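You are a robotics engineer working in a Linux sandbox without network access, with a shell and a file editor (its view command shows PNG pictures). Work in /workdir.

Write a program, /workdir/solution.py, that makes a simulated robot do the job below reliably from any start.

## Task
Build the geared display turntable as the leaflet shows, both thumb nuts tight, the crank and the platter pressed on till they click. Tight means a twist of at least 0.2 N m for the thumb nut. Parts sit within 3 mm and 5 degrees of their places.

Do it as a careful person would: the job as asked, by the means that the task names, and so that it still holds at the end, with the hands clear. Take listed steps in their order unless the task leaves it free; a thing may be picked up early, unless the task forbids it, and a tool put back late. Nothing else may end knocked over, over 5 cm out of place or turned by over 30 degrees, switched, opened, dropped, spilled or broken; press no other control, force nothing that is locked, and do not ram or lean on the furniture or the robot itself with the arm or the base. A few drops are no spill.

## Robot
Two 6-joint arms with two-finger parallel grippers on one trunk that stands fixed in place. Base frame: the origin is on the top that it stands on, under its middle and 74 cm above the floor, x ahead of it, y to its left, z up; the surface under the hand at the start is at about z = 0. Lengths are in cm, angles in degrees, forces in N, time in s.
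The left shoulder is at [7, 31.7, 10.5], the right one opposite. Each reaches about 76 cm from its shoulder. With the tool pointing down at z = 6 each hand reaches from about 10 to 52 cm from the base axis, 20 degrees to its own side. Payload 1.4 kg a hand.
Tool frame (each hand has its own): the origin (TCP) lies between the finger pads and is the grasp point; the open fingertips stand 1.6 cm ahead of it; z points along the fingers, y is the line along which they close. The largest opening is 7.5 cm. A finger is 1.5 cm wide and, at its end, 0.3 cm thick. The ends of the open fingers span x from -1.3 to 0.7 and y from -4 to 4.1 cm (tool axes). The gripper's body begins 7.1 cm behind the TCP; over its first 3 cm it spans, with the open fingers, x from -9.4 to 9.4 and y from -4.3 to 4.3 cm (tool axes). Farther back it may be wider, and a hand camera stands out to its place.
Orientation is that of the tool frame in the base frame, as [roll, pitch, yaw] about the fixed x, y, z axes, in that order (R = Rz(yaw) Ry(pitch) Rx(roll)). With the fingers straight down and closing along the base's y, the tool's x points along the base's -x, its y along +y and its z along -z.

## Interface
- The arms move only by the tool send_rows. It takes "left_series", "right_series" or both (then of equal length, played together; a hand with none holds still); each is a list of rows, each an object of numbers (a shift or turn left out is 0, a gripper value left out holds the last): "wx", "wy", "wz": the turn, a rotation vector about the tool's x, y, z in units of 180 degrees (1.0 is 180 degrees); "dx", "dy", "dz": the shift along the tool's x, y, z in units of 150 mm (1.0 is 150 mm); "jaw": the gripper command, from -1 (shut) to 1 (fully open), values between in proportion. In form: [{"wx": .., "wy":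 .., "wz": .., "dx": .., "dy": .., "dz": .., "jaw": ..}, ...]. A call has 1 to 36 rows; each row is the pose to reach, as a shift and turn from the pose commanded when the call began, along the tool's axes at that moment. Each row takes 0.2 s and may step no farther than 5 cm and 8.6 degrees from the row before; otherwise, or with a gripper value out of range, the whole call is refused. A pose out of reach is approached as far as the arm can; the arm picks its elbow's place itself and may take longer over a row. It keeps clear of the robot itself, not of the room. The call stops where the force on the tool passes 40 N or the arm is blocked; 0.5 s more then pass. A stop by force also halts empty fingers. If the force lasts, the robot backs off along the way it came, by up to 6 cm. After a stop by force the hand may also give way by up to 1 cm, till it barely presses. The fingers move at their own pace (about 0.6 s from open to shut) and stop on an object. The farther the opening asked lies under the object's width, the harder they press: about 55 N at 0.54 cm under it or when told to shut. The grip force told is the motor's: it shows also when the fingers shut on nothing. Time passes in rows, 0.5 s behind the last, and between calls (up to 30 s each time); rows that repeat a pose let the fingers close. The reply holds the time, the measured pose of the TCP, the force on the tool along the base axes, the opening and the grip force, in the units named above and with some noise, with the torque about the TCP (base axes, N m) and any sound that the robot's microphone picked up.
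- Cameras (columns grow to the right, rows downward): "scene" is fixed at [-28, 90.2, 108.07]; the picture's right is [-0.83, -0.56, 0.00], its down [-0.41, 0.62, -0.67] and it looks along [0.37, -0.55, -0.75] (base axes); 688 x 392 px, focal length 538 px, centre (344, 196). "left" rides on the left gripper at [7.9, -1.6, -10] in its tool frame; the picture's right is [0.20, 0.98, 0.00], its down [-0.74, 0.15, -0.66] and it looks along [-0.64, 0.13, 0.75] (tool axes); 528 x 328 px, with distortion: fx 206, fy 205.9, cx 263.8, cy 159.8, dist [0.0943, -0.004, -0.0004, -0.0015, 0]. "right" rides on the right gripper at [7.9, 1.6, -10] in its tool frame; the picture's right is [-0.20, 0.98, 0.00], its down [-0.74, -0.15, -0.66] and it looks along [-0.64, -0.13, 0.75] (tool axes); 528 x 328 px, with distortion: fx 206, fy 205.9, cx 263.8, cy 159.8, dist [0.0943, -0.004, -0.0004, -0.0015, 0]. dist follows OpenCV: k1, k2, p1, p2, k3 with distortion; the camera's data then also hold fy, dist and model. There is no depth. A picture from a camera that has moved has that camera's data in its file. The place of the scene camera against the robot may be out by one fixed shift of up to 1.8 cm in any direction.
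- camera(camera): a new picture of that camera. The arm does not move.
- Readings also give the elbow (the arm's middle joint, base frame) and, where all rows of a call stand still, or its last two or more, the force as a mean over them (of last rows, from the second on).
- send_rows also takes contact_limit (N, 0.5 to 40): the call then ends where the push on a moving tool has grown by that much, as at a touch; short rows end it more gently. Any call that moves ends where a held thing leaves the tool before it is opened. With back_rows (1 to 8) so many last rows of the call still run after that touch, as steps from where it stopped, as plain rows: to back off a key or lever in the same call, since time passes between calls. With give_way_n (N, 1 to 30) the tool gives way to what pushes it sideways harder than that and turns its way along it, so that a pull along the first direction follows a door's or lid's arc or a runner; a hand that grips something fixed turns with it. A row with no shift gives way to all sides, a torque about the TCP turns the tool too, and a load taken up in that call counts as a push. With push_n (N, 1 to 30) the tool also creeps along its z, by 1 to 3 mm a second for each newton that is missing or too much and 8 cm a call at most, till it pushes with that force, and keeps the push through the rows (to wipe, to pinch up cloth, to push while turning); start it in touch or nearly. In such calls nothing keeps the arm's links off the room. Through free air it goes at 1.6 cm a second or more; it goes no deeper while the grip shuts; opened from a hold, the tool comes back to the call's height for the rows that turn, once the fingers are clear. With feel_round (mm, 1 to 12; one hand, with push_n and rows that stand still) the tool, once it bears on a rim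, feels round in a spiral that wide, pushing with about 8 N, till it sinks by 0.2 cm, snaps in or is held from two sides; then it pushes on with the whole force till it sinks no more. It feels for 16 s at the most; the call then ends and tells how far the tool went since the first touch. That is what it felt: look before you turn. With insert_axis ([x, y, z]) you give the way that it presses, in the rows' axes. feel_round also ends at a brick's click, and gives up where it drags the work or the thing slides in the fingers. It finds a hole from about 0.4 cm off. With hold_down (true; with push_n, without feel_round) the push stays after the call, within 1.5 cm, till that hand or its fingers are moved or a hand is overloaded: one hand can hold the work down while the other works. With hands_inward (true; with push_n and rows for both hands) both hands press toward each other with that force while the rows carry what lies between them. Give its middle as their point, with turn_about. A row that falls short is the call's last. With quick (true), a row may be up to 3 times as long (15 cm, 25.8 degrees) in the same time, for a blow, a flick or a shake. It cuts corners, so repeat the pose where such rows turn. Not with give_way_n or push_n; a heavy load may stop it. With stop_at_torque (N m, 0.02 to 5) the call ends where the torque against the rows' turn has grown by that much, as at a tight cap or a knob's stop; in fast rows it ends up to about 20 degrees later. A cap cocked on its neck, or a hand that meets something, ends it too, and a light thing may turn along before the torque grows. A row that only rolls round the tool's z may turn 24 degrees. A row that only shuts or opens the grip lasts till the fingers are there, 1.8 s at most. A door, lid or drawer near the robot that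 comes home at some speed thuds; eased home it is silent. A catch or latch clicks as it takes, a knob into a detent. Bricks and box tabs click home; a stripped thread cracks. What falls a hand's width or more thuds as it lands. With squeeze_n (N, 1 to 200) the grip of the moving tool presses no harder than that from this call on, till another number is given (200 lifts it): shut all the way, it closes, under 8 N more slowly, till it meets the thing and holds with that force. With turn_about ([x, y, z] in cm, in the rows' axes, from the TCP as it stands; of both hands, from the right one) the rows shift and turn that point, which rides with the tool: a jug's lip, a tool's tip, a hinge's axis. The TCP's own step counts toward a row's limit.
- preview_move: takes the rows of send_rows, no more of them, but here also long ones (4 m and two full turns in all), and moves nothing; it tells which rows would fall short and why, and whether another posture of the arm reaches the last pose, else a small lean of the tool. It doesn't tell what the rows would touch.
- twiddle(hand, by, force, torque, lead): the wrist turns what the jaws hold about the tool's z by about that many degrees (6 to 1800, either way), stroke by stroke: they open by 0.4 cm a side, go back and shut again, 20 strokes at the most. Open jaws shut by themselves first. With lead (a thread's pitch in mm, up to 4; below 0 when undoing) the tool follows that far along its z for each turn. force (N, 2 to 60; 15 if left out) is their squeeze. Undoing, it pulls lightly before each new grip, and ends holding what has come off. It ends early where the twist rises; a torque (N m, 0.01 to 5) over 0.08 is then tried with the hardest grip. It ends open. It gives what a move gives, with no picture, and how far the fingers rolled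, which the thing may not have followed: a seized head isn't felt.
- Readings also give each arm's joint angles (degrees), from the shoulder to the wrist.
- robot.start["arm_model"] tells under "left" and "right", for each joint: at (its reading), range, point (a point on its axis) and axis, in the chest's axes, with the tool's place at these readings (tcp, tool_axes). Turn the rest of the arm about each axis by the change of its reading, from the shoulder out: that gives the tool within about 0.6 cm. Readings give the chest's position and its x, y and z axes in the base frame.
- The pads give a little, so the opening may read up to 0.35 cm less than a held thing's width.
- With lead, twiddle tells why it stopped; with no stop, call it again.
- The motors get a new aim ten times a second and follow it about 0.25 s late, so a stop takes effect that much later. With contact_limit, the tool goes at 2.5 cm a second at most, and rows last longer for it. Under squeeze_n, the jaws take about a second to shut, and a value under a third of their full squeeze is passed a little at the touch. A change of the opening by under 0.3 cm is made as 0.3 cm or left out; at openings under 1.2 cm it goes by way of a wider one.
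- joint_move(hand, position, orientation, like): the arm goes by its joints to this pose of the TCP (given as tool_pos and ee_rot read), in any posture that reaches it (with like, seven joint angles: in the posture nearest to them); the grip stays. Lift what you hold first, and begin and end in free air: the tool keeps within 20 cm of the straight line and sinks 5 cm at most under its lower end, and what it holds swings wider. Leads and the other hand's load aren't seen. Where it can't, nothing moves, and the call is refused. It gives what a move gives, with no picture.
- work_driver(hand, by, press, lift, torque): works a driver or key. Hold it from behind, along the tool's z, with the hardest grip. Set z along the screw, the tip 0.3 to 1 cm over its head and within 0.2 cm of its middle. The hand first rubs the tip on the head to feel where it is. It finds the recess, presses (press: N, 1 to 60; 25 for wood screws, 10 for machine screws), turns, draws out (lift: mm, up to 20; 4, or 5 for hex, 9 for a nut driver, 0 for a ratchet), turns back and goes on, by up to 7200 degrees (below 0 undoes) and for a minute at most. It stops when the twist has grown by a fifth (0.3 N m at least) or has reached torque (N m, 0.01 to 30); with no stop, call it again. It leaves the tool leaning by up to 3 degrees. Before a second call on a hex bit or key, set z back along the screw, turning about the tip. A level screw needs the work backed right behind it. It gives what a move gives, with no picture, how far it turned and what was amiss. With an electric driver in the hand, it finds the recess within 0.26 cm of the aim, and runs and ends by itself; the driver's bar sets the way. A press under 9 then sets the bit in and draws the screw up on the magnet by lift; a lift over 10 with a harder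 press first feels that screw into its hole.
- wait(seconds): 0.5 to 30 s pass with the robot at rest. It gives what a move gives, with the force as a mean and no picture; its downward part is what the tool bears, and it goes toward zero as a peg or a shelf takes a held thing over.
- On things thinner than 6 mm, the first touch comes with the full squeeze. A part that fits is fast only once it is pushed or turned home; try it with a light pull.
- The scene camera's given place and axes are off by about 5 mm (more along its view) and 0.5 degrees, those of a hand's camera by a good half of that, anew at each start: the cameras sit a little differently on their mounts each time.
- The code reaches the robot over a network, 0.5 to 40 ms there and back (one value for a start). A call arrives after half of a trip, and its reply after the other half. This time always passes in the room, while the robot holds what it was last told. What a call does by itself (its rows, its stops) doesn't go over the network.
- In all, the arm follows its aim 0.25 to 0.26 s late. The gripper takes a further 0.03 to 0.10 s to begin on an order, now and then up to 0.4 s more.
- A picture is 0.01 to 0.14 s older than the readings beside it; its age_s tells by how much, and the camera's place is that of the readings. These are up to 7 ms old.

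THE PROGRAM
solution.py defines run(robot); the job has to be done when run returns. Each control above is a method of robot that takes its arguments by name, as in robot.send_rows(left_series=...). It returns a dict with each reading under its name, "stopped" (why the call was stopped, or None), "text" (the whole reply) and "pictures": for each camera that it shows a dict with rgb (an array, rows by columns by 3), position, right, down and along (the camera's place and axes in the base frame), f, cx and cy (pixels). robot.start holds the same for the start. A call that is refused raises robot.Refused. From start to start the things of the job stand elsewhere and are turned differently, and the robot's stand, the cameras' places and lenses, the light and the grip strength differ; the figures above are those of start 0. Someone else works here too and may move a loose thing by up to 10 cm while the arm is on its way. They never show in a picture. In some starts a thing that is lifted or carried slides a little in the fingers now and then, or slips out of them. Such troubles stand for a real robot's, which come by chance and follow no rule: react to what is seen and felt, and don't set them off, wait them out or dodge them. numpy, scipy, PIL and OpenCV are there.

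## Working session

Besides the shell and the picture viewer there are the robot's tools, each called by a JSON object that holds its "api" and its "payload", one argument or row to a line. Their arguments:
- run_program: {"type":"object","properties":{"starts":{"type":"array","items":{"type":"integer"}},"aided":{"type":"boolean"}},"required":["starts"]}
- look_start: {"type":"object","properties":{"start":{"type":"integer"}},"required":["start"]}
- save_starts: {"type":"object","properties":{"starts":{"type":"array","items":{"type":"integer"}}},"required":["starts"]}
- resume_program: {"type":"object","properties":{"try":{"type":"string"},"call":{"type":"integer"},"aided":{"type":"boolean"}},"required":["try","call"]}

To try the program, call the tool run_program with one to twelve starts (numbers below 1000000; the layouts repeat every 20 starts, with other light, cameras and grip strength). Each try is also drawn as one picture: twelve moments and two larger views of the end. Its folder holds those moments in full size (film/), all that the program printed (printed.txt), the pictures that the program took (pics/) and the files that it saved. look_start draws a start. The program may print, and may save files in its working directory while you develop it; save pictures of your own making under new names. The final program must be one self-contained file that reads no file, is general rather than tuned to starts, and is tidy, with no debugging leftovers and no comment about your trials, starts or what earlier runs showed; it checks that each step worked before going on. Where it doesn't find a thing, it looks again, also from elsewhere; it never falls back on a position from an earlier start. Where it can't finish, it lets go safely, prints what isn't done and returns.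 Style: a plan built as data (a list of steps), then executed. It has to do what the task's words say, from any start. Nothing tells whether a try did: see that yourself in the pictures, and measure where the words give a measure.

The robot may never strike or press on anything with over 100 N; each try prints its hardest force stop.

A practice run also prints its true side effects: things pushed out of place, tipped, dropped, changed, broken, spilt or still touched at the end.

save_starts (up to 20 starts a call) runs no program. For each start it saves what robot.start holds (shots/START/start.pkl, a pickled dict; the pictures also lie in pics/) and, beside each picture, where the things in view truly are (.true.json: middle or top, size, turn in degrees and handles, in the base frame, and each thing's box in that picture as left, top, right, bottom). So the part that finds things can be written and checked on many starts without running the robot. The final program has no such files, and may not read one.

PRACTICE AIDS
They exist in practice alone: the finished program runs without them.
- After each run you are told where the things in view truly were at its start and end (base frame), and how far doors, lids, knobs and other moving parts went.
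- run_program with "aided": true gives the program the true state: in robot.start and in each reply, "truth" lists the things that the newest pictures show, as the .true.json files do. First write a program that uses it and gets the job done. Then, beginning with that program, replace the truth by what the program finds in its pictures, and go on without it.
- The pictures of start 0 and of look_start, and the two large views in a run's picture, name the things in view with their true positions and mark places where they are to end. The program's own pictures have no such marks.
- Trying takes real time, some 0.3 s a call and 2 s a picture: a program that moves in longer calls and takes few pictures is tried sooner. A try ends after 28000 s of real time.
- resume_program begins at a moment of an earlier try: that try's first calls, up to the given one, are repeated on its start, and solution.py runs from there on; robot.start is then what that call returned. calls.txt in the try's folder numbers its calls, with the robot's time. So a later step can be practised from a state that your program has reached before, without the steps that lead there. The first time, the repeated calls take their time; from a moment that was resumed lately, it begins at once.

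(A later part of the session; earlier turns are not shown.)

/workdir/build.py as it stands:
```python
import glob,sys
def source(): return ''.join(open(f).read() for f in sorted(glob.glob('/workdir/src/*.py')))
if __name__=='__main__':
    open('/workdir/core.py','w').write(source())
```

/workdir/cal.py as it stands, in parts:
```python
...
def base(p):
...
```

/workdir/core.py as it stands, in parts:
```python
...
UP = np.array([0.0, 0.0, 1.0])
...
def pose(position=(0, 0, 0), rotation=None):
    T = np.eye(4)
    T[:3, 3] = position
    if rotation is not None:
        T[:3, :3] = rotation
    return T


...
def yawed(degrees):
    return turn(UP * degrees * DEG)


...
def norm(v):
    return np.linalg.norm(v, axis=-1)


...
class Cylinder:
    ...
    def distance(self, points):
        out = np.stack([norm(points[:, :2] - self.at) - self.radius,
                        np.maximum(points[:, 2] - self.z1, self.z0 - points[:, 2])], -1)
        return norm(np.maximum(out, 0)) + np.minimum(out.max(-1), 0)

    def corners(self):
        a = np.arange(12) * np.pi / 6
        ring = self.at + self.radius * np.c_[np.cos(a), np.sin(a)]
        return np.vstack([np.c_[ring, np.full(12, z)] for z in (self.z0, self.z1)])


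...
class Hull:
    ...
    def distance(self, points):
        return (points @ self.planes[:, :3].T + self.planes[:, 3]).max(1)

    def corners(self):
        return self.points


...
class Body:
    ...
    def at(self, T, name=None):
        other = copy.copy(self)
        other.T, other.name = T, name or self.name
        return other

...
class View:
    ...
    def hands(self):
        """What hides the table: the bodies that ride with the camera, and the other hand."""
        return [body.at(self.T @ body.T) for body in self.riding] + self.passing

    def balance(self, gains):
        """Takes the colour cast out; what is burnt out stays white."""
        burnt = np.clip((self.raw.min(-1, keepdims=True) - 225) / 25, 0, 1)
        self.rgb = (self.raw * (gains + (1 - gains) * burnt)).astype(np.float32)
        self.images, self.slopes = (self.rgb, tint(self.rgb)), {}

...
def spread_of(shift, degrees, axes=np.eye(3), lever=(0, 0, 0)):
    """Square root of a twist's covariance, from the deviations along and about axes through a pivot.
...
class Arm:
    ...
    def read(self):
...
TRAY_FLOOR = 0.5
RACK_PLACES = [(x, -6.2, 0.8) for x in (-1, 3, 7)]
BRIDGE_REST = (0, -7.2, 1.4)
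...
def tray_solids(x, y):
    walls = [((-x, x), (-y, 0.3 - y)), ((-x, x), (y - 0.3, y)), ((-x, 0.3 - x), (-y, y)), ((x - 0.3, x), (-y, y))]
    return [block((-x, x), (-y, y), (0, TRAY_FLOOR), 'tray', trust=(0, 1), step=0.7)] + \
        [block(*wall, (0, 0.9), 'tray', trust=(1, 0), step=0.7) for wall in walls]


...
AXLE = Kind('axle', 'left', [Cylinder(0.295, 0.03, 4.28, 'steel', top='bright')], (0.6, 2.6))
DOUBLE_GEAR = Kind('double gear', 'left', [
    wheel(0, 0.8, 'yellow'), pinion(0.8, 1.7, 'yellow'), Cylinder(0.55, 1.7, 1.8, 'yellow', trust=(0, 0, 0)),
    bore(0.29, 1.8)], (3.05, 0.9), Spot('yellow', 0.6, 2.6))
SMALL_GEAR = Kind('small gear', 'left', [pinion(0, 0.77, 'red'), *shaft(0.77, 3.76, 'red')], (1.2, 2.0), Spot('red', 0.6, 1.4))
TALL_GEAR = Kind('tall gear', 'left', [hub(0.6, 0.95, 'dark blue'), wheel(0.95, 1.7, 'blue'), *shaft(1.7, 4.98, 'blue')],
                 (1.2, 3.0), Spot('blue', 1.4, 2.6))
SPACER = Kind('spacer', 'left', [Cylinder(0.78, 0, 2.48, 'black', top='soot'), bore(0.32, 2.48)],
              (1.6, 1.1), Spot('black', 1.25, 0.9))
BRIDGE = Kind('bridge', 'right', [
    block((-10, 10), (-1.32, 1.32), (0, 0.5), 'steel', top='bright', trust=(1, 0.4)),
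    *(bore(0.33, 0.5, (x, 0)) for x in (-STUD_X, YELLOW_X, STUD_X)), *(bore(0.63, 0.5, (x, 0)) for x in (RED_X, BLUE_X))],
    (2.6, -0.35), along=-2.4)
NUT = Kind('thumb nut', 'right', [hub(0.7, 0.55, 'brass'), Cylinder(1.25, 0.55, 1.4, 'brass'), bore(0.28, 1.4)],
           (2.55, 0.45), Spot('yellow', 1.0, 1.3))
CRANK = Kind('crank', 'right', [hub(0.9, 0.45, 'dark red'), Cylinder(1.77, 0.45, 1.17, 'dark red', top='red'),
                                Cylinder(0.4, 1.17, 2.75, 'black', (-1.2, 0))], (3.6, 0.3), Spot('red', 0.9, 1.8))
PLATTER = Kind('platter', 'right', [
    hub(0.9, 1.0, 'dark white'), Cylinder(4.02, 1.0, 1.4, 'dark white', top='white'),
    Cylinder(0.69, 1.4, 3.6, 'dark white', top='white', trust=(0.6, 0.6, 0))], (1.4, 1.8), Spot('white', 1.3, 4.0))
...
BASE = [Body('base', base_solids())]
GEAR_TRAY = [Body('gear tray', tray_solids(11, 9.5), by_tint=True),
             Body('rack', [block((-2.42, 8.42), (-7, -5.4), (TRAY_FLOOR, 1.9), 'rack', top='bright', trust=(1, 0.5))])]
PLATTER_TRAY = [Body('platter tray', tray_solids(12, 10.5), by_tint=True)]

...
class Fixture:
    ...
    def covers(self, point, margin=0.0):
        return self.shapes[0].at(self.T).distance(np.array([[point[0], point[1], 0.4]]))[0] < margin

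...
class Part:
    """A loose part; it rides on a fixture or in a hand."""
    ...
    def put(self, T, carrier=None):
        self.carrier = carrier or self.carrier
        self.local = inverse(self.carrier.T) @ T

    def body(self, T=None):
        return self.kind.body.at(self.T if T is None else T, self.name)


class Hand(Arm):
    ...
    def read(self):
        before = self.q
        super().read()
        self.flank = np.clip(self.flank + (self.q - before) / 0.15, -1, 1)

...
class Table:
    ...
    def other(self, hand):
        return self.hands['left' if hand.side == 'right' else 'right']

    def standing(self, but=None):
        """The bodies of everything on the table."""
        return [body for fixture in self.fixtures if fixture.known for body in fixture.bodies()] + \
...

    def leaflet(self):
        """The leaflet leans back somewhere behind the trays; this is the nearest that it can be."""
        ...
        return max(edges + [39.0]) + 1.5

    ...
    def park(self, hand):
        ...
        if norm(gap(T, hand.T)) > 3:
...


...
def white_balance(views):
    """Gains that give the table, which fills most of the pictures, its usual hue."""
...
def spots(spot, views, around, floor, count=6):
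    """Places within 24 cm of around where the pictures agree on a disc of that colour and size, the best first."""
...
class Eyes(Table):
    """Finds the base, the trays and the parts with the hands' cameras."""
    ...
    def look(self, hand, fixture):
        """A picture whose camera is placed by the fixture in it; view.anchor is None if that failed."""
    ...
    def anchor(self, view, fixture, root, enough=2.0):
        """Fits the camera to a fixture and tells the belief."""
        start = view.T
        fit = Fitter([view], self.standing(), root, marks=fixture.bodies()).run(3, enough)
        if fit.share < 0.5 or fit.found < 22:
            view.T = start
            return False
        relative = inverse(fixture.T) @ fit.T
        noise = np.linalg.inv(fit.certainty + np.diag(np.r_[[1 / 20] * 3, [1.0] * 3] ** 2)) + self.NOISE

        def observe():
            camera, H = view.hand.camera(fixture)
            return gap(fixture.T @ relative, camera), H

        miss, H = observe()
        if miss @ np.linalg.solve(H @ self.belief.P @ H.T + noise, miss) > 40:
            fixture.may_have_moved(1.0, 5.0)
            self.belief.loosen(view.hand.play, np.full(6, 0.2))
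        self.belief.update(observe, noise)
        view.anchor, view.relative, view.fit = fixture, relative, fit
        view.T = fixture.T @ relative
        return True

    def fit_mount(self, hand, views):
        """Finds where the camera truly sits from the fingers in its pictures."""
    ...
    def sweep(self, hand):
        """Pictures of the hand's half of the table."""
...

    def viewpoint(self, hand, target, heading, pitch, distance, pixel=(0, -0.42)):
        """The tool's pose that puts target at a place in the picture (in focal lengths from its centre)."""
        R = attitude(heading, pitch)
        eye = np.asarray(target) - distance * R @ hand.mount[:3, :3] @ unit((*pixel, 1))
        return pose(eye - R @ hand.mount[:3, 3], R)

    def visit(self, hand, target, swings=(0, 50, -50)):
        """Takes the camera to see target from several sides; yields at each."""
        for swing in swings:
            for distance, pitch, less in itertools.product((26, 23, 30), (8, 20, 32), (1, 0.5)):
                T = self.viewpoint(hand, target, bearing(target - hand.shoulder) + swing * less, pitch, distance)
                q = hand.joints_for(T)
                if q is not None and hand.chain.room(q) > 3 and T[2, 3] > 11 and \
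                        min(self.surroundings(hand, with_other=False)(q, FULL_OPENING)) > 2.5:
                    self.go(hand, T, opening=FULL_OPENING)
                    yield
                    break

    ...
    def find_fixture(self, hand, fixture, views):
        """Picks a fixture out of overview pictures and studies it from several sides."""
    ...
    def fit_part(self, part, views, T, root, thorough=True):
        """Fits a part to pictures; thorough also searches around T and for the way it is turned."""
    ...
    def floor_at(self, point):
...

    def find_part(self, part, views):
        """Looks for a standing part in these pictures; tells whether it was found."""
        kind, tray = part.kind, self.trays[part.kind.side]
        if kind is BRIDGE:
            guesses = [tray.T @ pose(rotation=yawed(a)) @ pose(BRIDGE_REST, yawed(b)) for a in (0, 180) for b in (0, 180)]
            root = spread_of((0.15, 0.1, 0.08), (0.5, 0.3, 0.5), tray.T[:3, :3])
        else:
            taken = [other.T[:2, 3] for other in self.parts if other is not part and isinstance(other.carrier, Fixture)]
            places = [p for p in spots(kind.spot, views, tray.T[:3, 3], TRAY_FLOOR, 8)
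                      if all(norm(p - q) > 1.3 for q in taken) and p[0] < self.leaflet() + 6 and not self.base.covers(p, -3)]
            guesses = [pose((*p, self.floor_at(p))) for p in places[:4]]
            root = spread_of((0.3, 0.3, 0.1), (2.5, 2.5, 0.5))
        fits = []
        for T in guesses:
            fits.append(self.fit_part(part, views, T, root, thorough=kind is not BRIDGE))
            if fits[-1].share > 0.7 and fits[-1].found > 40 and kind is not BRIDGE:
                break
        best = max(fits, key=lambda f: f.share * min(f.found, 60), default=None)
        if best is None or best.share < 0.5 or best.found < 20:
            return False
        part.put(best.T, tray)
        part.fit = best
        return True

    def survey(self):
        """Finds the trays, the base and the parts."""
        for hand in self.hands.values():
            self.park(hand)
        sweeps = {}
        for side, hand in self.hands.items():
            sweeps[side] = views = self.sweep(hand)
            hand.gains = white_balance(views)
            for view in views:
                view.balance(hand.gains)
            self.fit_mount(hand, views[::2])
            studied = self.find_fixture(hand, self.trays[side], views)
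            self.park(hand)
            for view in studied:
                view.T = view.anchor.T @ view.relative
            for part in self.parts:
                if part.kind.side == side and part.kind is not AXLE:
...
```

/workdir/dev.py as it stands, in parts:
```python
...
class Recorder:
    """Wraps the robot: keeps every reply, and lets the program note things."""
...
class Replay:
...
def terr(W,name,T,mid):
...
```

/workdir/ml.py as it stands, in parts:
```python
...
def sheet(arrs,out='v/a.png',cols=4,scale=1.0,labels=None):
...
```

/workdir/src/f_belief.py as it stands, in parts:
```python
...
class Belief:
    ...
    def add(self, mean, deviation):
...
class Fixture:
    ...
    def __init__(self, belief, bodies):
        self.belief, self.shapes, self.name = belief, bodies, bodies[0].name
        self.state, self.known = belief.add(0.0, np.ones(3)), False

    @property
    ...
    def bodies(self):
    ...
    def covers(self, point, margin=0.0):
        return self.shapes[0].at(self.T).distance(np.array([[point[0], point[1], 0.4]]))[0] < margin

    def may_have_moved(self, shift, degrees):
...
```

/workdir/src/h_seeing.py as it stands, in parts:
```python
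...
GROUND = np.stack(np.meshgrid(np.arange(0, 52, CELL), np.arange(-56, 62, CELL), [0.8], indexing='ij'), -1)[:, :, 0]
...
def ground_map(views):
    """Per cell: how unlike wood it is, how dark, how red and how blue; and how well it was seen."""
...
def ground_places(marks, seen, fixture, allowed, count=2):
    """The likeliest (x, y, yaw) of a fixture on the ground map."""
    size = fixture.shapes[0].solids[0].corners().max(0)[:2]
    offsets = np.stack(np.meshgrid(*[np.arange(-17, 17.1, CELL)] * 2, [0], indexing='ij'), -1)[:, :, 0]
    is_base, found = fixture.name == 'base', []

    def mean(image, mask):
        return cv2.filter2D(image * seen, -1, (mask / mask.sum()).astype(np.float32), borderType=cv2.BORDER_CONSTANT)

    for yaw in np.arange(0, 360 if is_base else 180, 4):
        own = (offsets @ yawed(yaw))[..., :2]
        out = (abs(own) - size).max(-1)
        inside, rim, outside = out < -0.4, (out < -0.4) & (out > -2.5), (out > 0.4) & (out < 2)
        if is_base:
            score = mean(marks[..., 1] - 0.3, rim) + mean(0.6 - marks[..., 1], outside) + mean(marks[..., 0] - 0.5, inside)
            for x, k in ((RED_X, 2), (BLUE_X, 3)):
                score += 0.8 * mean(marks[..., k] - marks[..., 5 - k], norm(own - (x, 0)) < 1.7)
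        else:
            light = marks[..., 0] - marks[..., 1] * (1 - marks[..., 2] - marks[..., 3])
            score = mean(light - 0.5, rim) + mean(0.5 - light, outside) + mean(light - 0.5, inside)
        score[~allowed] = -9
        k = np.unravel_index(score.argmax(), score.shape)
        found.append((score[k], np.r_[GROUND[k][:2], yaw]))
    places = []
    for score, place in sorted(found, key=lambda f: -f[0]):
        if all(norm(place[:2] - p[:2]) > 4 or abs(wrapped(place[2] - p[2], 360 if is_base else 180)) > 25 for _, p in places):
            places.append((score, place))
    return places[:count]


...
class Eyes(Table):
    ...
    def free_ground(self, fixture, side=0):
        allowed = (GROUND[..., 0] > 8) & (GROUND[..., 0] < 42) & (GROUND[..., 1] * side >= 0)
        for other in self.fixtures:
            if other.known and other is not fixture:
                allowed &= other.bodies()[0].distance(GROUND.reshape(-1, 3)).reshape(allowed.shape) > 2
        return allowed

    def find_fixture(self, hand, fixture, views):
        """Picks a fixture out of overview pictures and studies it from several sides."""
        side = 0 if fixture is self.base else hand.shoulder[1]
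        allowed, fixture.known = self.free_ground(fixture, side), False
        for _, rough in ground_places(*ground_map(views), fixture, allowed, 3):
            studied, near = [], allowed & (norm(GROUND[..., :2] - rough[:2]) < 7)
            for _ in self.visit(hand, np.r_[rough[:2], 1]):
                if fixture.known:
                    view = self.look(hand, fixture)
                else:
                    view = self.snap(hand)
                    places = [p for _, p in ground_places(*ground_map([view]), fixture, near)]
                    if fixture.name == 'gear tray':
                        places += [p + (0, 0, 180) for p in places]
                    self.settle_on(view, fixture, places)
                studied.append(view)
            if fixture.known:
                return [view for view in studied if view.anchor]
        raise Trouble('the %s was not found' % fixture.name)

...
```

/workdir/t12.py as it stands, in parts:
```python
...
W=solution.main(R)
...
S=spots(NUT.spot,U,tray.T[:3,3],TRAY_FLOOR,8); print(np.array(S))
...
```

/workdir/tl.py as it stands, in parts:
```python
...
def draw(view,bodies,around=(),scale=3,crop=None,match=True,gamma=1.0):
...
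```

View /workdir/v/a.png

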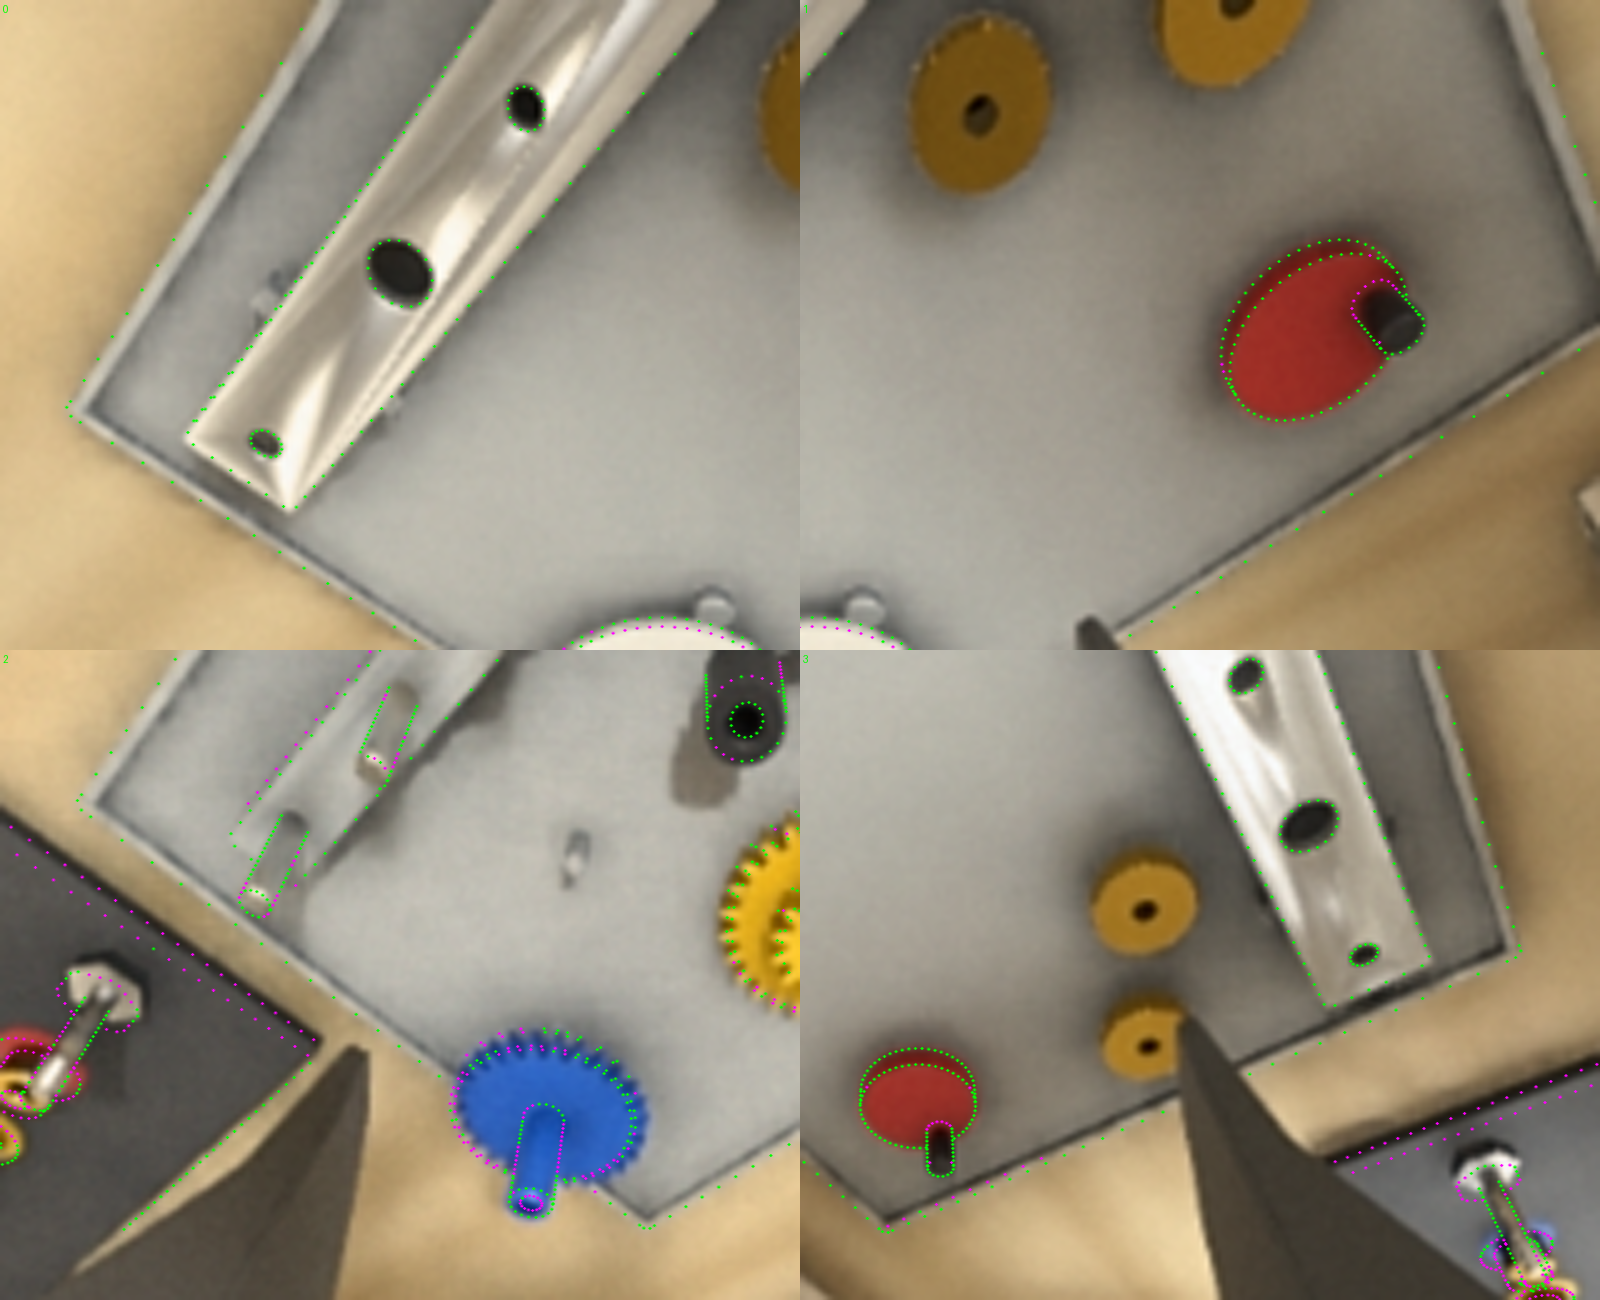

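```bash
cd /workdir; cat >> t12.py <<'E'
out=[]
for p in S[:2]:
    f=W.fit_part(W.parts[-1],U,pose((*p,.5)),spread_of((0.3, 0.3, 0.1), (2.5, 2.5, 0.5)))
    out+=[draw(v,[NUT.body.at(f.T)],W.standing(),scale=6,crop='auto') for v in U]
out=[o[:400,:400] for o in out]
sheet(out,cols=3)
E
python t12.py 010_start23 | tail -1
```

```text
0.2787438546608363 45.79761559951926 [51.44 -8.73  0.46]
```

View /workdir/v/a.png

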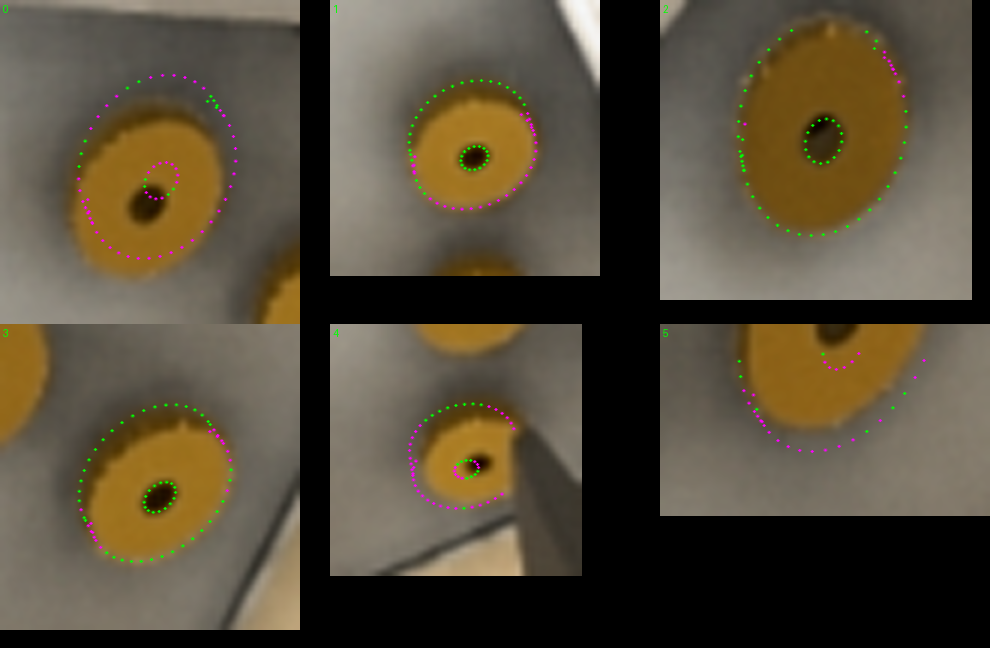

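```bash
cd /workdir; python - <<'E'
import re
p='src/h_seeing.py'; s=open(p).read()
a=s.index("    def find_part(self"); 
s=s[:a]+'''    def find_part(self, part, views):
        """Looks for a standing part in these pictures; tells whether it was found."""
        kind, tray = part.kind, self.trays[part.kind.side]
        if kind is BRIDGE:
            guesses = [tray.T @ pose(rotation=yawed(a)) @ pose(BRIDGE_REST, yawed(b)) for a in (0, 180) for b in (0, 180)]
            root = spread_of((0.25, 0.2, 0.1), (0.5, 0.3, 0.7), tray.T[:3, :3])
        else:
            taken = [other.T[:2, 3] for other in self.parts if other is not part and isinstance(other.carrier, Fixture)]
            places = [p for p in spots(kind.spot, views, tray.T[:3, 3], TRAY_FLOOR, 8)
                      if all(norm(p - q) > 1.3 for q in taken) and p[0] < self.leaflet() + 6 and not self.base.covers(p, -3)]
            guesses = [pose((*p, self.floor_at(p))) for p in places[:4]]
            root = spread_of((0.35, 0.35, 0.12), (3, 3, 0.5))
        best, most = None, 0
        for T in guesses:
            fits = [self.fit_part(part, [view], T, root) for view in views]
            worth = sum(max(0, fit.share - 0.5) * min(fit.found, 45) for fit in fits)
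            if worth > most:
                best, most = max(fits, key=lambda fit: (fit.share - 0.4) * min(fit.found, 45)), worth
            if most > 14 and kind is not BRIDGE:
                break
        if most < 4:
            return False
        part.put(best.T, tray)
        part.fit = best
        return True

    def survey(self):
        """Finds the base, the trays and the parts."""
        for hand in self.hands.values():
            self.park(hand)
        sweeps = {side: self.sweep(hand) for side, hand in self.hands.items()}
        for side, hand in self.hands.items():
            hand.gains = white_balance(sweeps[side])
            for view in sweeps[side]:
                view.balance(hand.gains)
            self.fit_mount(hand, sweeps[side][::2])
        for side, hand in self.hands.items():
            if self.base.known:
                for _ in self.visit(hand, self.base.T[:3, 3] + UP):
                    self.look(hand, self.base)
            else:
                self.find_fixture(hand, self.base, sweeps['left'] + sweeps['right'])
            studied = self.find_fixture(hand, self.trays[side], sweeps[side])
            self.park(hand)
            for view in studied:
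                view.T = view.anchor.T @ view.relative
            for part in self.parts:
                if part.kind.side == side and part.kind is not AXLE:
                    self.find_part(part, studied)
        for part, place in zip([p for p in self.parts if p.kind is AXLE], RACK_PLACES):
            part.carrier, part.local = self.trays['left'], pose(place)
'''
s=s.replace("pixel=(0, -0.42)","pixel=(0, -0.27)").replace("itertools.product((26, 23, 30), (8, 20, 32), (1, 0.5))","itertools.product((29, 26, 23), (8, 20, 32), (1, 0.5))")
s=s.replace("noise = np.linalg.inv(fit.certainty + np.diag","noise = np.linalg.inv(fit.certainty * (1 if fixture is self.base else 0.15) + np.diag")
open(p,'w').write(s)
p='src/e_kit.py'; s=open(p).read()
s=s.replace("tray_solids(11, 9.5)","tray_solids(11.07, 9.57)").replace("tray_solids(12, 10.5)","tray_solids(12.07, 10.57)")
open(p,'w').write(s)
E
python build.py
cat > solution.py <<'E'
import sys,time; sys.path.insert(0,'/workdir')
from core import *
import dev
def main(R):
    W=Eyes(R); t0=time.process_time()
    W.parts=[Part(f'{k.name} {i}',k) for i,k in enumerate([AXLE]*3+[DOUBLE_GEAR,SMALL_GEAR,TALL_GEAR,SPACER,SPACER,BRIDGE,PLATTER,CRANK,NUT,NUT])]
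    an=W.anchor; L=[]
    def anchor(view,f,*a,**k):
        ok=an(view,f,*a,**k); L.append(f"{view.hand.side[0]}{f.name[0]}:"+(f"{view.fit.share:.2f}/{view.fit.found:.0f}" if ok else 'no')); return ok
    W.anchor=anchor
    W.survey(); print(*L)
    for p in W.parts[3:]:
        if not p.carrier: print(p.name,'MISSING'); continue
        e=dev.terr(W,p.kind.name,p.T,(0,0,p.kind.height/2)); e[:2]-=dev.terr(W,p.carrier.name,p.carrier.T,(0,0,0))[:2]
        print(p.name[:6],e[:3].round(1),f'{e[4]:.0f}/{e[5]:.0f} {p.fit.share:.2f}',f'{e[3]:.0f}' if p.kind in(BRIDGE,CRANK) else '',end='; ')
    print('cpu',round(time.process_time()-t0))
    return W
def run(robot): main(dev.Recorder(robot))
E
```

```text
(no output)
```

{"api": "run_program", "payload": {
  "starts": [26,27,28,31],
  "aided": true
}}

```text
start 26: the program crashed; ended at 153 s after 46 calls; force stops 0; side effects: none; picture: runs/011_start26/film.png
truly, at the start (base frame, cm): turntable base middle [23.7, 13.2, 2.8], turned -9.0 degrees; axle middle [23.0, 40.5, 3.0], turned -85.0 degrees; axle middle [23.4, 36.5, 3.0], turned -85.0 degrees; axle middle [23.7, 32.5, 3.0], turned -85.0 degrees; small gear middle [22.0, 46.0, 2.4], turned 155.0 degrees; double gear middle [33.2, 40.9, 1.4], turned -85.0 degrees; tall gear middle [33.9, 33.5, 3.0], turned -85.0 degrees; spacer middle [27.2, 42.7, 1.8], turned 34.0 degrees; spacer middle [28.1, 37.0, 1.8], turned -85.0 degrees; bridge middle [22.2, -15.0, 1.7], turned -96.0 degrees; thumb nut middle [28.8, -7.2, 1.2], turned -96.0 degrees; thumb nut middle [28.3, -12.4, 1.2], turned -96.0 degrees; hand crank middle [35.7, -12.9, 1.9], turned 20.0 degrees; platter middle [33.0, -21.4, 2.3], turned -96.0 degrees; gear tray middle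 [29.2, 40.1, 1.0], turned -85.0 degrees; platter tray middle [29.3, -15.8, 0.7], turned -96.0 degrees
truly, at the end (base frame, cm): turntable base middle [23.7, 13.2, 2.8], turned -9.0 degrees; axle middle [23.0, 40.5, 3.0], turned -85.0 degrees; axle middle [23.4, 36.5, 3.0], turned -85.0 degrees; axle middle [23.7, 32.5, 3.0], turned -85.0 degrees; small gear middle [22.0, 46.0, 2.4], turned 155.0 degrees; double gear middle [33.2, 40.9, 1.4], turned -85.0 degrees; tall gear middle [33.9, 33.5, 3.0], turned -85.0 degrees; spacer middle [27.2, 42.7, 1.8], turned 34.0 degrees; spacer middle [28.1, 37.0, 1.8], turned -85.0 degrees; bridge middle [22.2, -15.0, 1.7], turned -96.0 degrees; thumb nut middle [28.8, -7.2, 1.2], turned -96.0 degrees; thumb nut middle [28.3, -12.4, 1.2], turned -96.0 degrees; hand crank middle [35.7, -12.9, 1.9], turned 20.0 degrees; platter middle [33.0, -21.4, 2.3], turned -96.0 degrees; gear tray middle [29.2, 40.1, 1.0], turned -85.0 degrees; platter tray middle [29.3, -15.8, 0.7], turned -96.0 degrees
Traceback (most recent call last):
  File "solution.py", line 18, in run
    def run(robot): main(dev.Recorder(robot))
                    ~~~~^^^^^^^^^^^^^^^^^^^^^
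  File "solution.py", line 11, in main
    W.survey(); print(*L)
    ~~~~~~~~^^
  File "/workdir/core.py", line 1491, in survey
    self.find_fixture(hand, self.base, sweeps['left'] + sweeps['right'])
    ~~~~~~~~~~~~~~~~~^^^^^^^^^^^^^^^^^^^^^^^^^^^^^^^^^^^^^^^^^^^^^^^^^^^
  File "/workdir/core.py", line 1433, in find_fixture
    raise Trouble('the %s was not found' % fixture.name)
core.Trouble: the base was not found

start 27: the program ran to its end; ended at 156 s after 54 calls; force stops 0; side effects: none; picture: runs/011_start27/film.png
truly, at the start (base frame, cm): turntable base middle [25.0, 1.6, 2.8], turned 40.0 degrees; axle middle [21.3, 30.8, 3.0], turned -92.0 degrees; axle middle [21.1, 26.8, 3.0], turned -92.0 degrees; axle middle [21.0, 22.8, 3.0], turned -92.0 degrees; small gear middle [31.6, 36.6, 2.4], turned -92.0 degrees; double gear middle [31.4, 29.9, 1.4], turned -92.0 degrees; tall gear middle [31.2, 22.4, 3.0], turned -92.0 degrees; spacer middle [25.2, 36.9, 1.8], turned -56.0 degrees; spacer middle [25.9, 26.6, 1.8], turned -92.0 degrees; bridge middle [22.3, -22.5, 1.7], turned -90.0 degrees; thumb nut middle [28.1, -14.0, 1.2], turned -90.0 degrees; thumb nut middle [29.5, -19.5, 1.2], turned 37.0 degrees; hand crank middle [35.0, -15.5, 1.9], turned -90.0 degrees; platter middle [31.7, -29.7, 2.3], turned -68.0 degrees; gear tray middle [27.4, 29.6, 1.0], turned -92.0 degrees; platter tray middle [29.5, -22.5, 0.7], turned -90.0 degrees
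truly, at the end (base frame, cm): turntable base middle [25.0, 1.6, 2.8], turned 40.0 degrees; axle middle [21.3, 30.8, 3.0], turned -92.0 degrees; axle middle [21.1, 26.8, 3.0], turned -92.0 degrees; axle middle [21.0, 22.8, 3.0], turned -92.0 degrees; small gear middle [31.6, 36.6, 2.4], turned -92.0 degrees; double gear middle [31.4, 29.9, 1.4], turned -92.0 degrees; tall gear middle [31.2, 22.4, 3.0], turned -92.0 degrees; spacer middle [25.2, 36.9, 1.8], turned -56.0 degrees; spacer middle [25.9, 26.6, 1.8], turned -92.0 degrees; bridge middle [22.3, -22.5, 1.7], turned -90.0 degrees; thumb nut middle [28.1, -14.0, 1.2], turned -90.0 degrees; thumb nut middle [29.5, -19.5, 1.2], turned 37.0 degrees; hand crank middle [35.0, -15.5, 1.9], turned -90.0 degrees; platter middle [31.7, -29.7, 2.3], turned -68.0 degrees; gear tray middle [27.4, 29.6, 1.0], turned -92.0 degrees; platter tray middle [29.5, -22.5, 0.7], turned -90.0 degrees
lb:0.72/338 lb:0.78/372 lb:0.78/368 lg:0.72/147 lg:0.78/162 lg:0.69/144 rb:0.85/396 rb:0.75/355 rb:0.78/357 rp:0.87/90 rp:0.89/107 rp:0.87/105
double [ 0.5 -0.2 -0.4] 0/0 0.76 ; small  [ 0.9 -0.1 -0.5] 2/0 0.72 ; tall g [ 0.1 -0.2 -0.4] 1/0 0.80 ; spacer [ 0.1  0.3 -0.5] 1/0 0.91 ; spacer [ 0.5  0.4 -0.5] 1/0 0.90 ; bridge [-0.1  0.3 -0. ] 0/0 0.91 -2; platte [-0.2 -0.1 -0.4] 3/0 0.73 ; crank  [ 0.5  0.1 -0.4] 2/0 0.87 -0; thumb  [ 0.3 -0.2 -0.5] 0/0 0.92 ; thumb  [ 0.4  0.4 -0.4] 1/0 0.91 ; cpu 39

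start 28: the program crashed; ended at 156 s after 46 calls; force stops 0; side effects: none; picture: runs/011_start28/film.png
truly, at the start (base frame, cm): turntable base middle [27.5, 4.0, 2.8], turned 172.0 degrees; axle middle [23.7, 31.3, 3.0], turned -90.0 degrees; axle middle [23.7, 27.3, 3.0], turned -90.0 degrees; axle middle [23.7, 23.3, 3.0], turned -90.0 degrees; small gear middle [34.0, 37.4, 2.4], turned -90.0 degrees; double gear middle [33.9, 30.7, 1.4], turned -90.0 degrees; tall gear middle [33.9, 23.2, 3.0], turned -90.0 degrees; spacer middle [28.9, 35.8, 1.8], turned 82.0 degrees; spacer middle [26.4, 29.0, 1.8], turned 30.0 degrees; bridge middle [19.6, -24.5, 1.7], turned -95.0 degrees; thumb nut middle [28.7, -15.9, 1.2], turned 170.0 degrees; thumb nut middle [28.3, -23.4, 1.2], turned -35.0 degrees; hand crank middle [34.2, -15.5, 1.9], turned -139.0 degrees; platter middle [30.4, -30.7, 2.3], turned -95.0 degrees; gear tray middle [29.9, 30.2, 1.0], turned -90.0 degrees; platter tray middle [26.7, -25.1, 0.7], turned -95.0 degrees
truly, at the end (base frame, cm): turntable base middle [27.5, 4.0, 2.8], turned 172.0 degrees; axle middle [23.7, 31.3, 3.0], turned -90.0 degrees; axle middle [23.7, 27.3, 3.0], turned -90.0 degrees; axle middle [23.7, 23.3, 3.0], turned -90.0 degrees; small gear middle [34.0, 37.4, 2.4], turned -90.0 degrees; double gear middle [33.9, 30.7, 1.4], turned -90.0 degrees; tall gear middle [33.9, 23.2, 3.0], turned -90.0 degrees; spacer middle [28.9, 35.8, 1.8], turned 82.0 degrees; spacer middle [26.4, 29.0, 1.8], turned 30.0 degrees; bridge middle [19.6, -24.5, 1.7], turned -95.0 degrees; thumb nut middle [28.7, -15.9, 1.2], turned 170.0 degrees; thumb nut middle [28.3, -23.4, 1.2], turned -35.0 degrees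; hand crank middle [34.2, -15.5, 1.9], turned -139.0 degrees; platter middle [30.4, -30.7, 2.3], turned -95.0 degrees; platter tray middle [26.7, -25.1, 0.7], turned -95.0 degrees; gear tray middle [29.9, 30.2, 1.0], turned -90.0 degrees
Traceback (most recent call last):
  File "solution.py", line 18, in run
    def run(robot): main(dev.Recorder(robot))
                    ~~~~^^^^^^^^^^^^^^^^^^^^^
  File "solution.py", line 11, in main
    W.survey(); print(*L)
    ~~~~~~~~^^
  File "/workdir/core.py", line 1491, in survey
    self.find_fixture(hand, self.base, sweeps['left'] + sweeps['right'])
    ~~~~~~~~~~~~~~~~~^^^^^^^^^^^^^^^^^^^^^^^^^^^^^^^^^^^^^^^^^^^^^^^^^^^
  File "/workdir/core.py", line 1433, in find_fixture
    raise Trouble('the %s was not found' % fixture.name)
core.Trouble: the base was not found

start 31: the program ran to its end; ended at 177 s after 60 calls; force stops 0; side effects: none; picture: runs/011_start31/film.png
truly, at the start (base frame, cm): turntable base middle [28.7, 0.3, 2.8], turned 175.0 degrees; axle middle [21.9, 29.5, 3.0], turned -84.0 degrees; axle middle [22.3, 25.5, 3.0], turned -84.0 degrees; axle middle [22.8, 21.5, 3.0], turned -84.0 degrees; small gear middle [31.4, 36.7, 2.4], turned -84.0 degrees; double gear middle [32.1, 30.0, 1.4], turned -84.0 degrees; tall gear middle [28.6, 21.0, 3.0], turned -60.0 degrees; spacer middle [20.6, 34.3, 1.8], turned -177.0 degrees; spacer middle [25.8, 30.9, 1.8], turned -135.0 degrees; bridge middle [22.3, -22.5, 1.7], turned -90.0 degrees; thumb nut middle [28.1, -14.0, 1.2], turned -90.0 degrees; thumb nut middle [33.3, -12.3, 1.2], turned 2.0 degrees; hand crank middle [33.4, -17.4, 1.9], turned -12.0 degrees; platter middle [32.7, -29.4, 2.3], turned 163.0 degrees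; gear tray middle [28.2, 29.1, 1.0], turned -84.0 degrees; platter tray middle [29.5, -22.5, 0.7], turned -90.0 degrees
truly, at the end (base frame, cm): turntable base middle [28.7, 0.3, 2.8], turned 175.0 degrees; axle middle [21.9, 29.5, 3.0], turned -84.0 degrees; axle middle [22.3, 25.5, 3.0], turned -84.0 degrees; axle middle [22.8, 21.5, 3.0], turned -84.0 degrees; small gear middle [31.4, 36.7, 2.4], turned -84.0 degrees; double gear middle [32.1, 30.0, 1.4], turned -84.0 degrees; tall gear middle [28.6, 21.0, 3.0], turned -60.0 degrees; spacer middle [20.6, 34.3, 1.8], turned -177.0 degrees; spacer middle [25.8, 30.9, 1.8], turned -135.0 degrees; bridge middle [22.3, -22.5, 1.7], turned -90.0 degrees; thumb nut middle [28.1, -14.0, 1.2], turned -90.0 degrees; thumb nut middle [33.3, -12.3, 1.2], turned 2.0 degrees; hand crank middle [33.4, -17.4, 1.9], turned -12.0 degrees; platter middle [32.7, -29.4, 2.3], turned 163.0 degrees; gear tray middle [28.2, 29.1, 1.0], turned -84.0 degrees; platter tray middle [29.5, -22.5, 0.7], turned -90.0 degrees
lb:0.86/399 lb:0.84/374 lb:0.75/350 lg:0.80/144 lg:0.85/168 lg:0.83/185 rb:0.79/351 rb:0.81/356 rb:0.82/400 rp:0.87/121 rp:0.82/171 rp:0.88/141
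double [ 0.3 -0.1 -0.5] 1/0 0.71 ; small  [ 0.1  0.5 -0.5] 1/0 0.67 ; tall g [ 0.4 -0.4 -0.5] 2/0 0.88 ; spacer [ 0.2 -0.3 -0.5] 1/0 0.93 ; spacer [-0.1  0.3 -0.5] 0/0 0.93 ; bridge [-0.2 -0.2 -0.1] 0/0 0.93 1; platte [ 0.2  0.1 -0.3] 1/0 0.76 ; crank  [ 0.1  0.1 -0.4] 1/0 0.95 -98; thumb  [-0.1  0.3 -0.4] 1/0 0.94 ; thumb  [-0.1  0.4 -0.4] 0/0 0.90 ; cpu 53
```

```bash
cd /workdir; python - <<'E'
p='src/f_belief.py'; s=open(p).read()
s=s.replace("""        return self.shapes[0].at(self.T).distance(np.array([[point[0], point[1], 0.4]]))[0] < margin
""","""        own = (np.asarray(point)[..., :2] - self.T[:2, 3]) @ self.T[:2, :2]
        return (abs(own) - self.size).max(-1) < margin
""").replace("""        self.state, self.known = belief.add(0.0, np.ones(3)), False
""","""        self.size = bodies[0].solids[0].corners().max(0)[:2]
        self.state, self.known = belief.add(0.0, np.ones(3)), False
""")
open(p,'w').write(s)
p='src/h_seeing.py'; s=open(p).read()
s=s.replace("    size = fixture.shapes[0].solids[0].corners().max(0)[:2]\n","").replace("(abs(own) - size)","(abs(own) - fixture.size)")
s=s.replace("allowed &= other.bodies()[0].distance(GROUND.reshape(-1, 3)).reshape(allowed.shape) > 2","allowed &= ~other.covers(GROUND, 2)")
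open(p,'w').write(s)
E
python build.py; cat > t13.py <<'E'
from tl import *
import dev,sys,solution,core
out=[]
for run in sys.argv[1:]:
    R=dev.Replay(run); VS=[]
    gp=ground_places
    def places(m,seen,f,al,c=2):
        r=gp(m,seen,f,al,c); print(R.n,f.name,[(round(float(s),2),p.tolist()) for s,p in r])
        if c==3 and f.name=='base':
            im=np.dstack([m[...,0]*.6+m[...,2]*.4,m[...,0]*.6-m[...,1]*.5,m[...,0]*.6-m[...,1]*.5+m[...,3]]).clip(0,1)*seen[...,None]+(1-seen[...,None])*[0,.3,0]
            out.append(cv2.resize((im*255).astype(np.uint8),None,fx=2.2,fy=2.2))
        return r
    core.ground_places=places
    so=Eyes.settle_on
    def settle(s,v,f,p):
        out.append(v.rgb.clip(0,255).astype(np.uint8)); return so(s,v,f,p)
    Eyes.settle_on=settle
    try: solution.main(R)
    except (Trouble,dev.Done) as e: print(e)
    Eyes.settle_on=so
    out=out[:4] if len(out)<11 else out[:8]
sheet(out,cols=4,scale=.8)
E
python t13.py 011_start26 011_start28
```

```text
28 base [(1.6, [30.0, 35.0, 0.0]), (1.59, [31.0, 37.5, 320.0]), (1.58, [32.5, 38.5, 292.0])]
30 base [(1.57, [31.0, 38.0, 320.0]), (1.49, [32.5, 37.0, 292.0])]
32 base [(1.6, [30.0, 35.5, 0.0]), (1.59, [31.0, 37.5, 328.0])]
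34 base [(1.45, [30.0, 35.0, 8.0]), (1.44, [32.5, 38.0, 300.0])]
36 base [(1.56, [32.0, 37.0, 312.0]), (1.49, [32.0, 38.0, 284.0])]
38 base [(1.57, [30.0, 36.0, 352.0]), (1.55, [30.0, 37.5, 324.0])]
40 base [(1.47, [31.5, 37.5, 284.0]), (1.43, [29.5, 34.5, 12.0])]
42 base [(1.52, [32.5, 37.0, 308.0]), (1.41, [33.0, 39.0, 280.0])]
44 base [(1.54, [30.5, 36.5, 348.0]), (1.5, [31.0, 38.0, 320.0])]
46 base [(1.46, [31.5, 37.5, 284.0]), (1.4, [30.0, 34.5, 12.0])]
the base was not found
28 base [(1.58, [31.5, 26.5, 300.0]), (1.55, [30.0, 23.5, 0.0]), (1.54, [30.5, 25.0, 332.0])]
30 base [(1.55, [31.5, 26.5, 292.0]), (1.46, [30.5, 23.5, 332.0])]
32 base [(1.56, [31.0, 26.5, 316.0]), (1.47, [30.0, 25.0, 344.0])]
34 base [(1.54, [30.0, 23.5, 0.0]), (1.45, [32.0, 26.5, 308.0])]
36 base [(1.53, [32.0, 27.0, 288.0]), (1.46, [30.0, 24.5, 344.0])]
38 base [(1.56, [30.0, 25.0, 344.0]), (1.55, [31.0, 26.5, 316.0])]
40 base [(1.56, [30.5, 23.5, 0.0]), (1.4, [30.0, 24.0, 332.0])]
42 base [(1.54, [31.5, 26.5, 292.0]), (1.43, [30.0, 23.5, 332.0])]
44 base [(1.58, [31.0, 26.5, 316.0]), (1.54, [30.0, 25.0, 344.0])]
46 base [(1.54, [30.5, 23.5, 0.0]), (1.42, [34.0, 27.0, 276.0])]
the base was not found
```

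View /workdir/v/a.png

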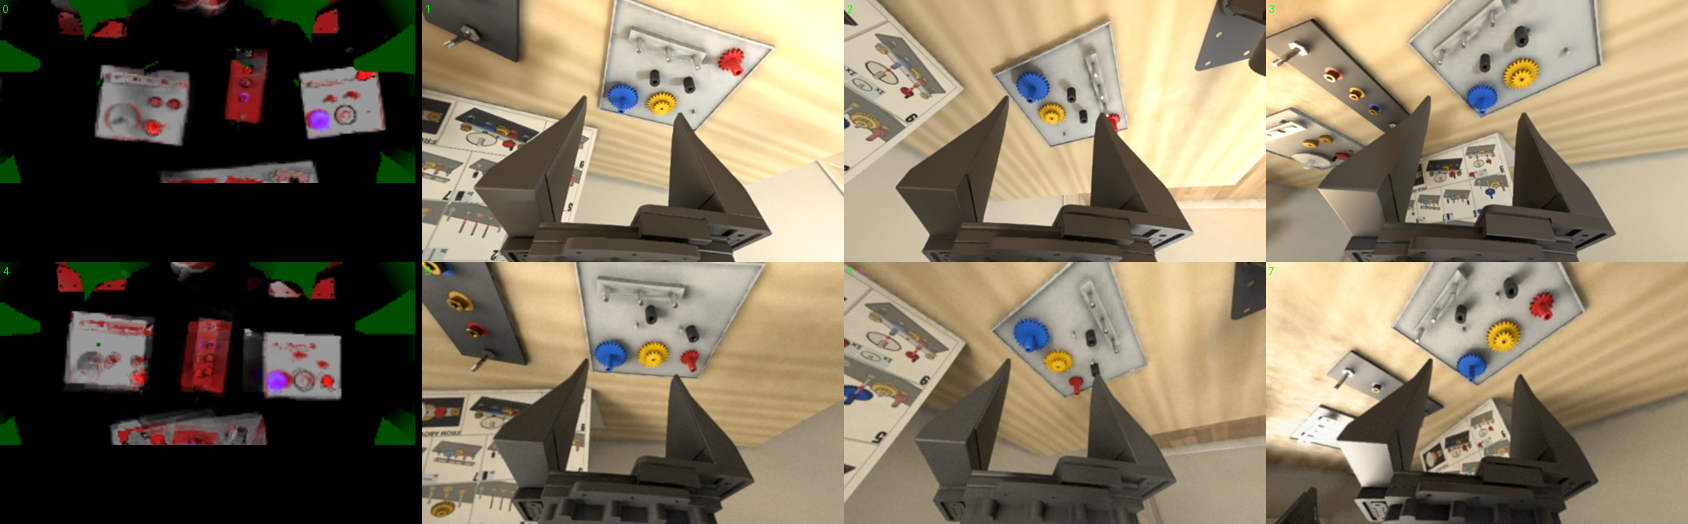

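```bash
cd /workdir; python - <<'E'
p='src/h_seeing.py'; s=open(p).read()
s=s.replace("score += 0.8 * mean(marks[..., k] - marks[..., 5 - k], norm(own - (x, 0)) < 1.7)","score += np.clip(mean(marks[..., k] - marks[..., 5 - k], norm(own - (x, 0)) < 1.7), -0.1, 0.1)")
s=s.replace("""        for _, rough in ground_places(*ground_map(views), fixture, allowed, 3):
            studied, near = [], allowed & (norm(GROUND[..., :2] - rough[:2]) < 7)
""","""        overview = ground_map(views)
        for _ in range(3):
            rough = ground_places(*overview, fixture, allowed)[0][1]
            studied, near = [], allowed & (norm(GROUND[..., :2] - rough[:2]) < 7)
            allowed = allowed & ~near
""").replace("""                    if fixture.name == 'gear tray':
                        places += [p + (0, 0, 180) for p in places]
""","""                    if fixture is not self.trays['right']:
                        places += [p + (0, 0, 180) for p in places]
""").replace("""            if fixture.known:
                return [view for view in studied if view.anchor]
""","""            if fixture.known:
                return [view for view in studied if view.anchor]
""")
open(p,'w').write(s)
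E
python build.py; cat > t14.py <<'E'
from tl import *
import dev,sys,solution,core
for run in sys.argv[1:]:
    try: solution.main(dev.Replay(run))
    except (Trouble,dev.Done) as e: print(run,'ended',e)
E
(python t14.py 011_start27 & python t14.py 011_start31; wait); sed -i 's/r=gp(m,seen,f,al,c); print/r=gp(m,seen,f,al,c); R.n==28 and print/' t13.py; python t13.py 011_start26 011_start28
```

```text
011_start31 ended call 41: camera recorded, send_rows asked
lb:0.73/339 lb:0.78/372 lb:0.79/370 lg:0.72/147 lg:0.78/163 lg:0.69/145 rb:0.85/396 rb:0.75/355 rb:0.78/357 rp:0.87/90 rp:0.89/107 rp:0.87/105
double [ 0.1 -0.2  0. ] 0/0 0.83 ; small  [ 0.4 -0.1  0. ] 1/0 0.77 ; tall g [-0.2 -0.1  0. ] 1/0 0.78 ; spacer [-0.1  0.1 -0.1] 1/0 0.92 ; spacer [ 0.2  0.2 -0.1] 1/0 0.90 ; bridge [-0.1  0.3 -0. ] 0/0 0.91 -2; platte [-0.3 -0.1 -0. ] 1/0 0.87 ; crank  [ 0.1 -0.1 -0.1] 1/0 0.88 -0; thumb  [ 0.1  0.  -0. ] 1/0 0.93 ; thumb  [0.3 0.  0. ] 0/0 0.92 ; cpu 33
28 base [(1.32, [24.0, 14.0, 352.0]), (1.06, [30.5, 40.5, 280.0])]
call 33: camera recorded, send_rows asked
28 base [(1.24, [26.5, 4.0, 172.0]), (1.08, [26.5, 2.5, 200.0])]Traceback (most recent call last):
  File "/workdir/t13.py", line 18, in <module>
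    try: solution.main(R)
         ~~~~~~~~~~~~~^^^
  File "/workdir/solution.py", line 11, in main
    W.survey(); print(*L)
    ~~~~~~~~^^
  File "/workdir/core.py", line 1493, in survey
    self.look(hand, self.base)
    ~~~~~~~~~^^^^^^^^^^^^^^^^^
  File "/workdir/core.py", line 1321, in look
    view = self.snap(hand)
  File "/workdir/core.py", line 1311, in snap
    view, other = hand.picture(), self.other(hand)
                  ~~~~~~~~~~~~^^
  File "/workdir/core.py", line 1038, in picture
    view = View(self.link.call('camera', camera=self.side)['pictures'][self.side])
                ~~~~~~~~~~~~~~~~~~~~~~~~~~~~~~~~~~~~~~~~~~~~~~~~~~~~~~^^^^^^^^^^^
KeyError: 'right'
```

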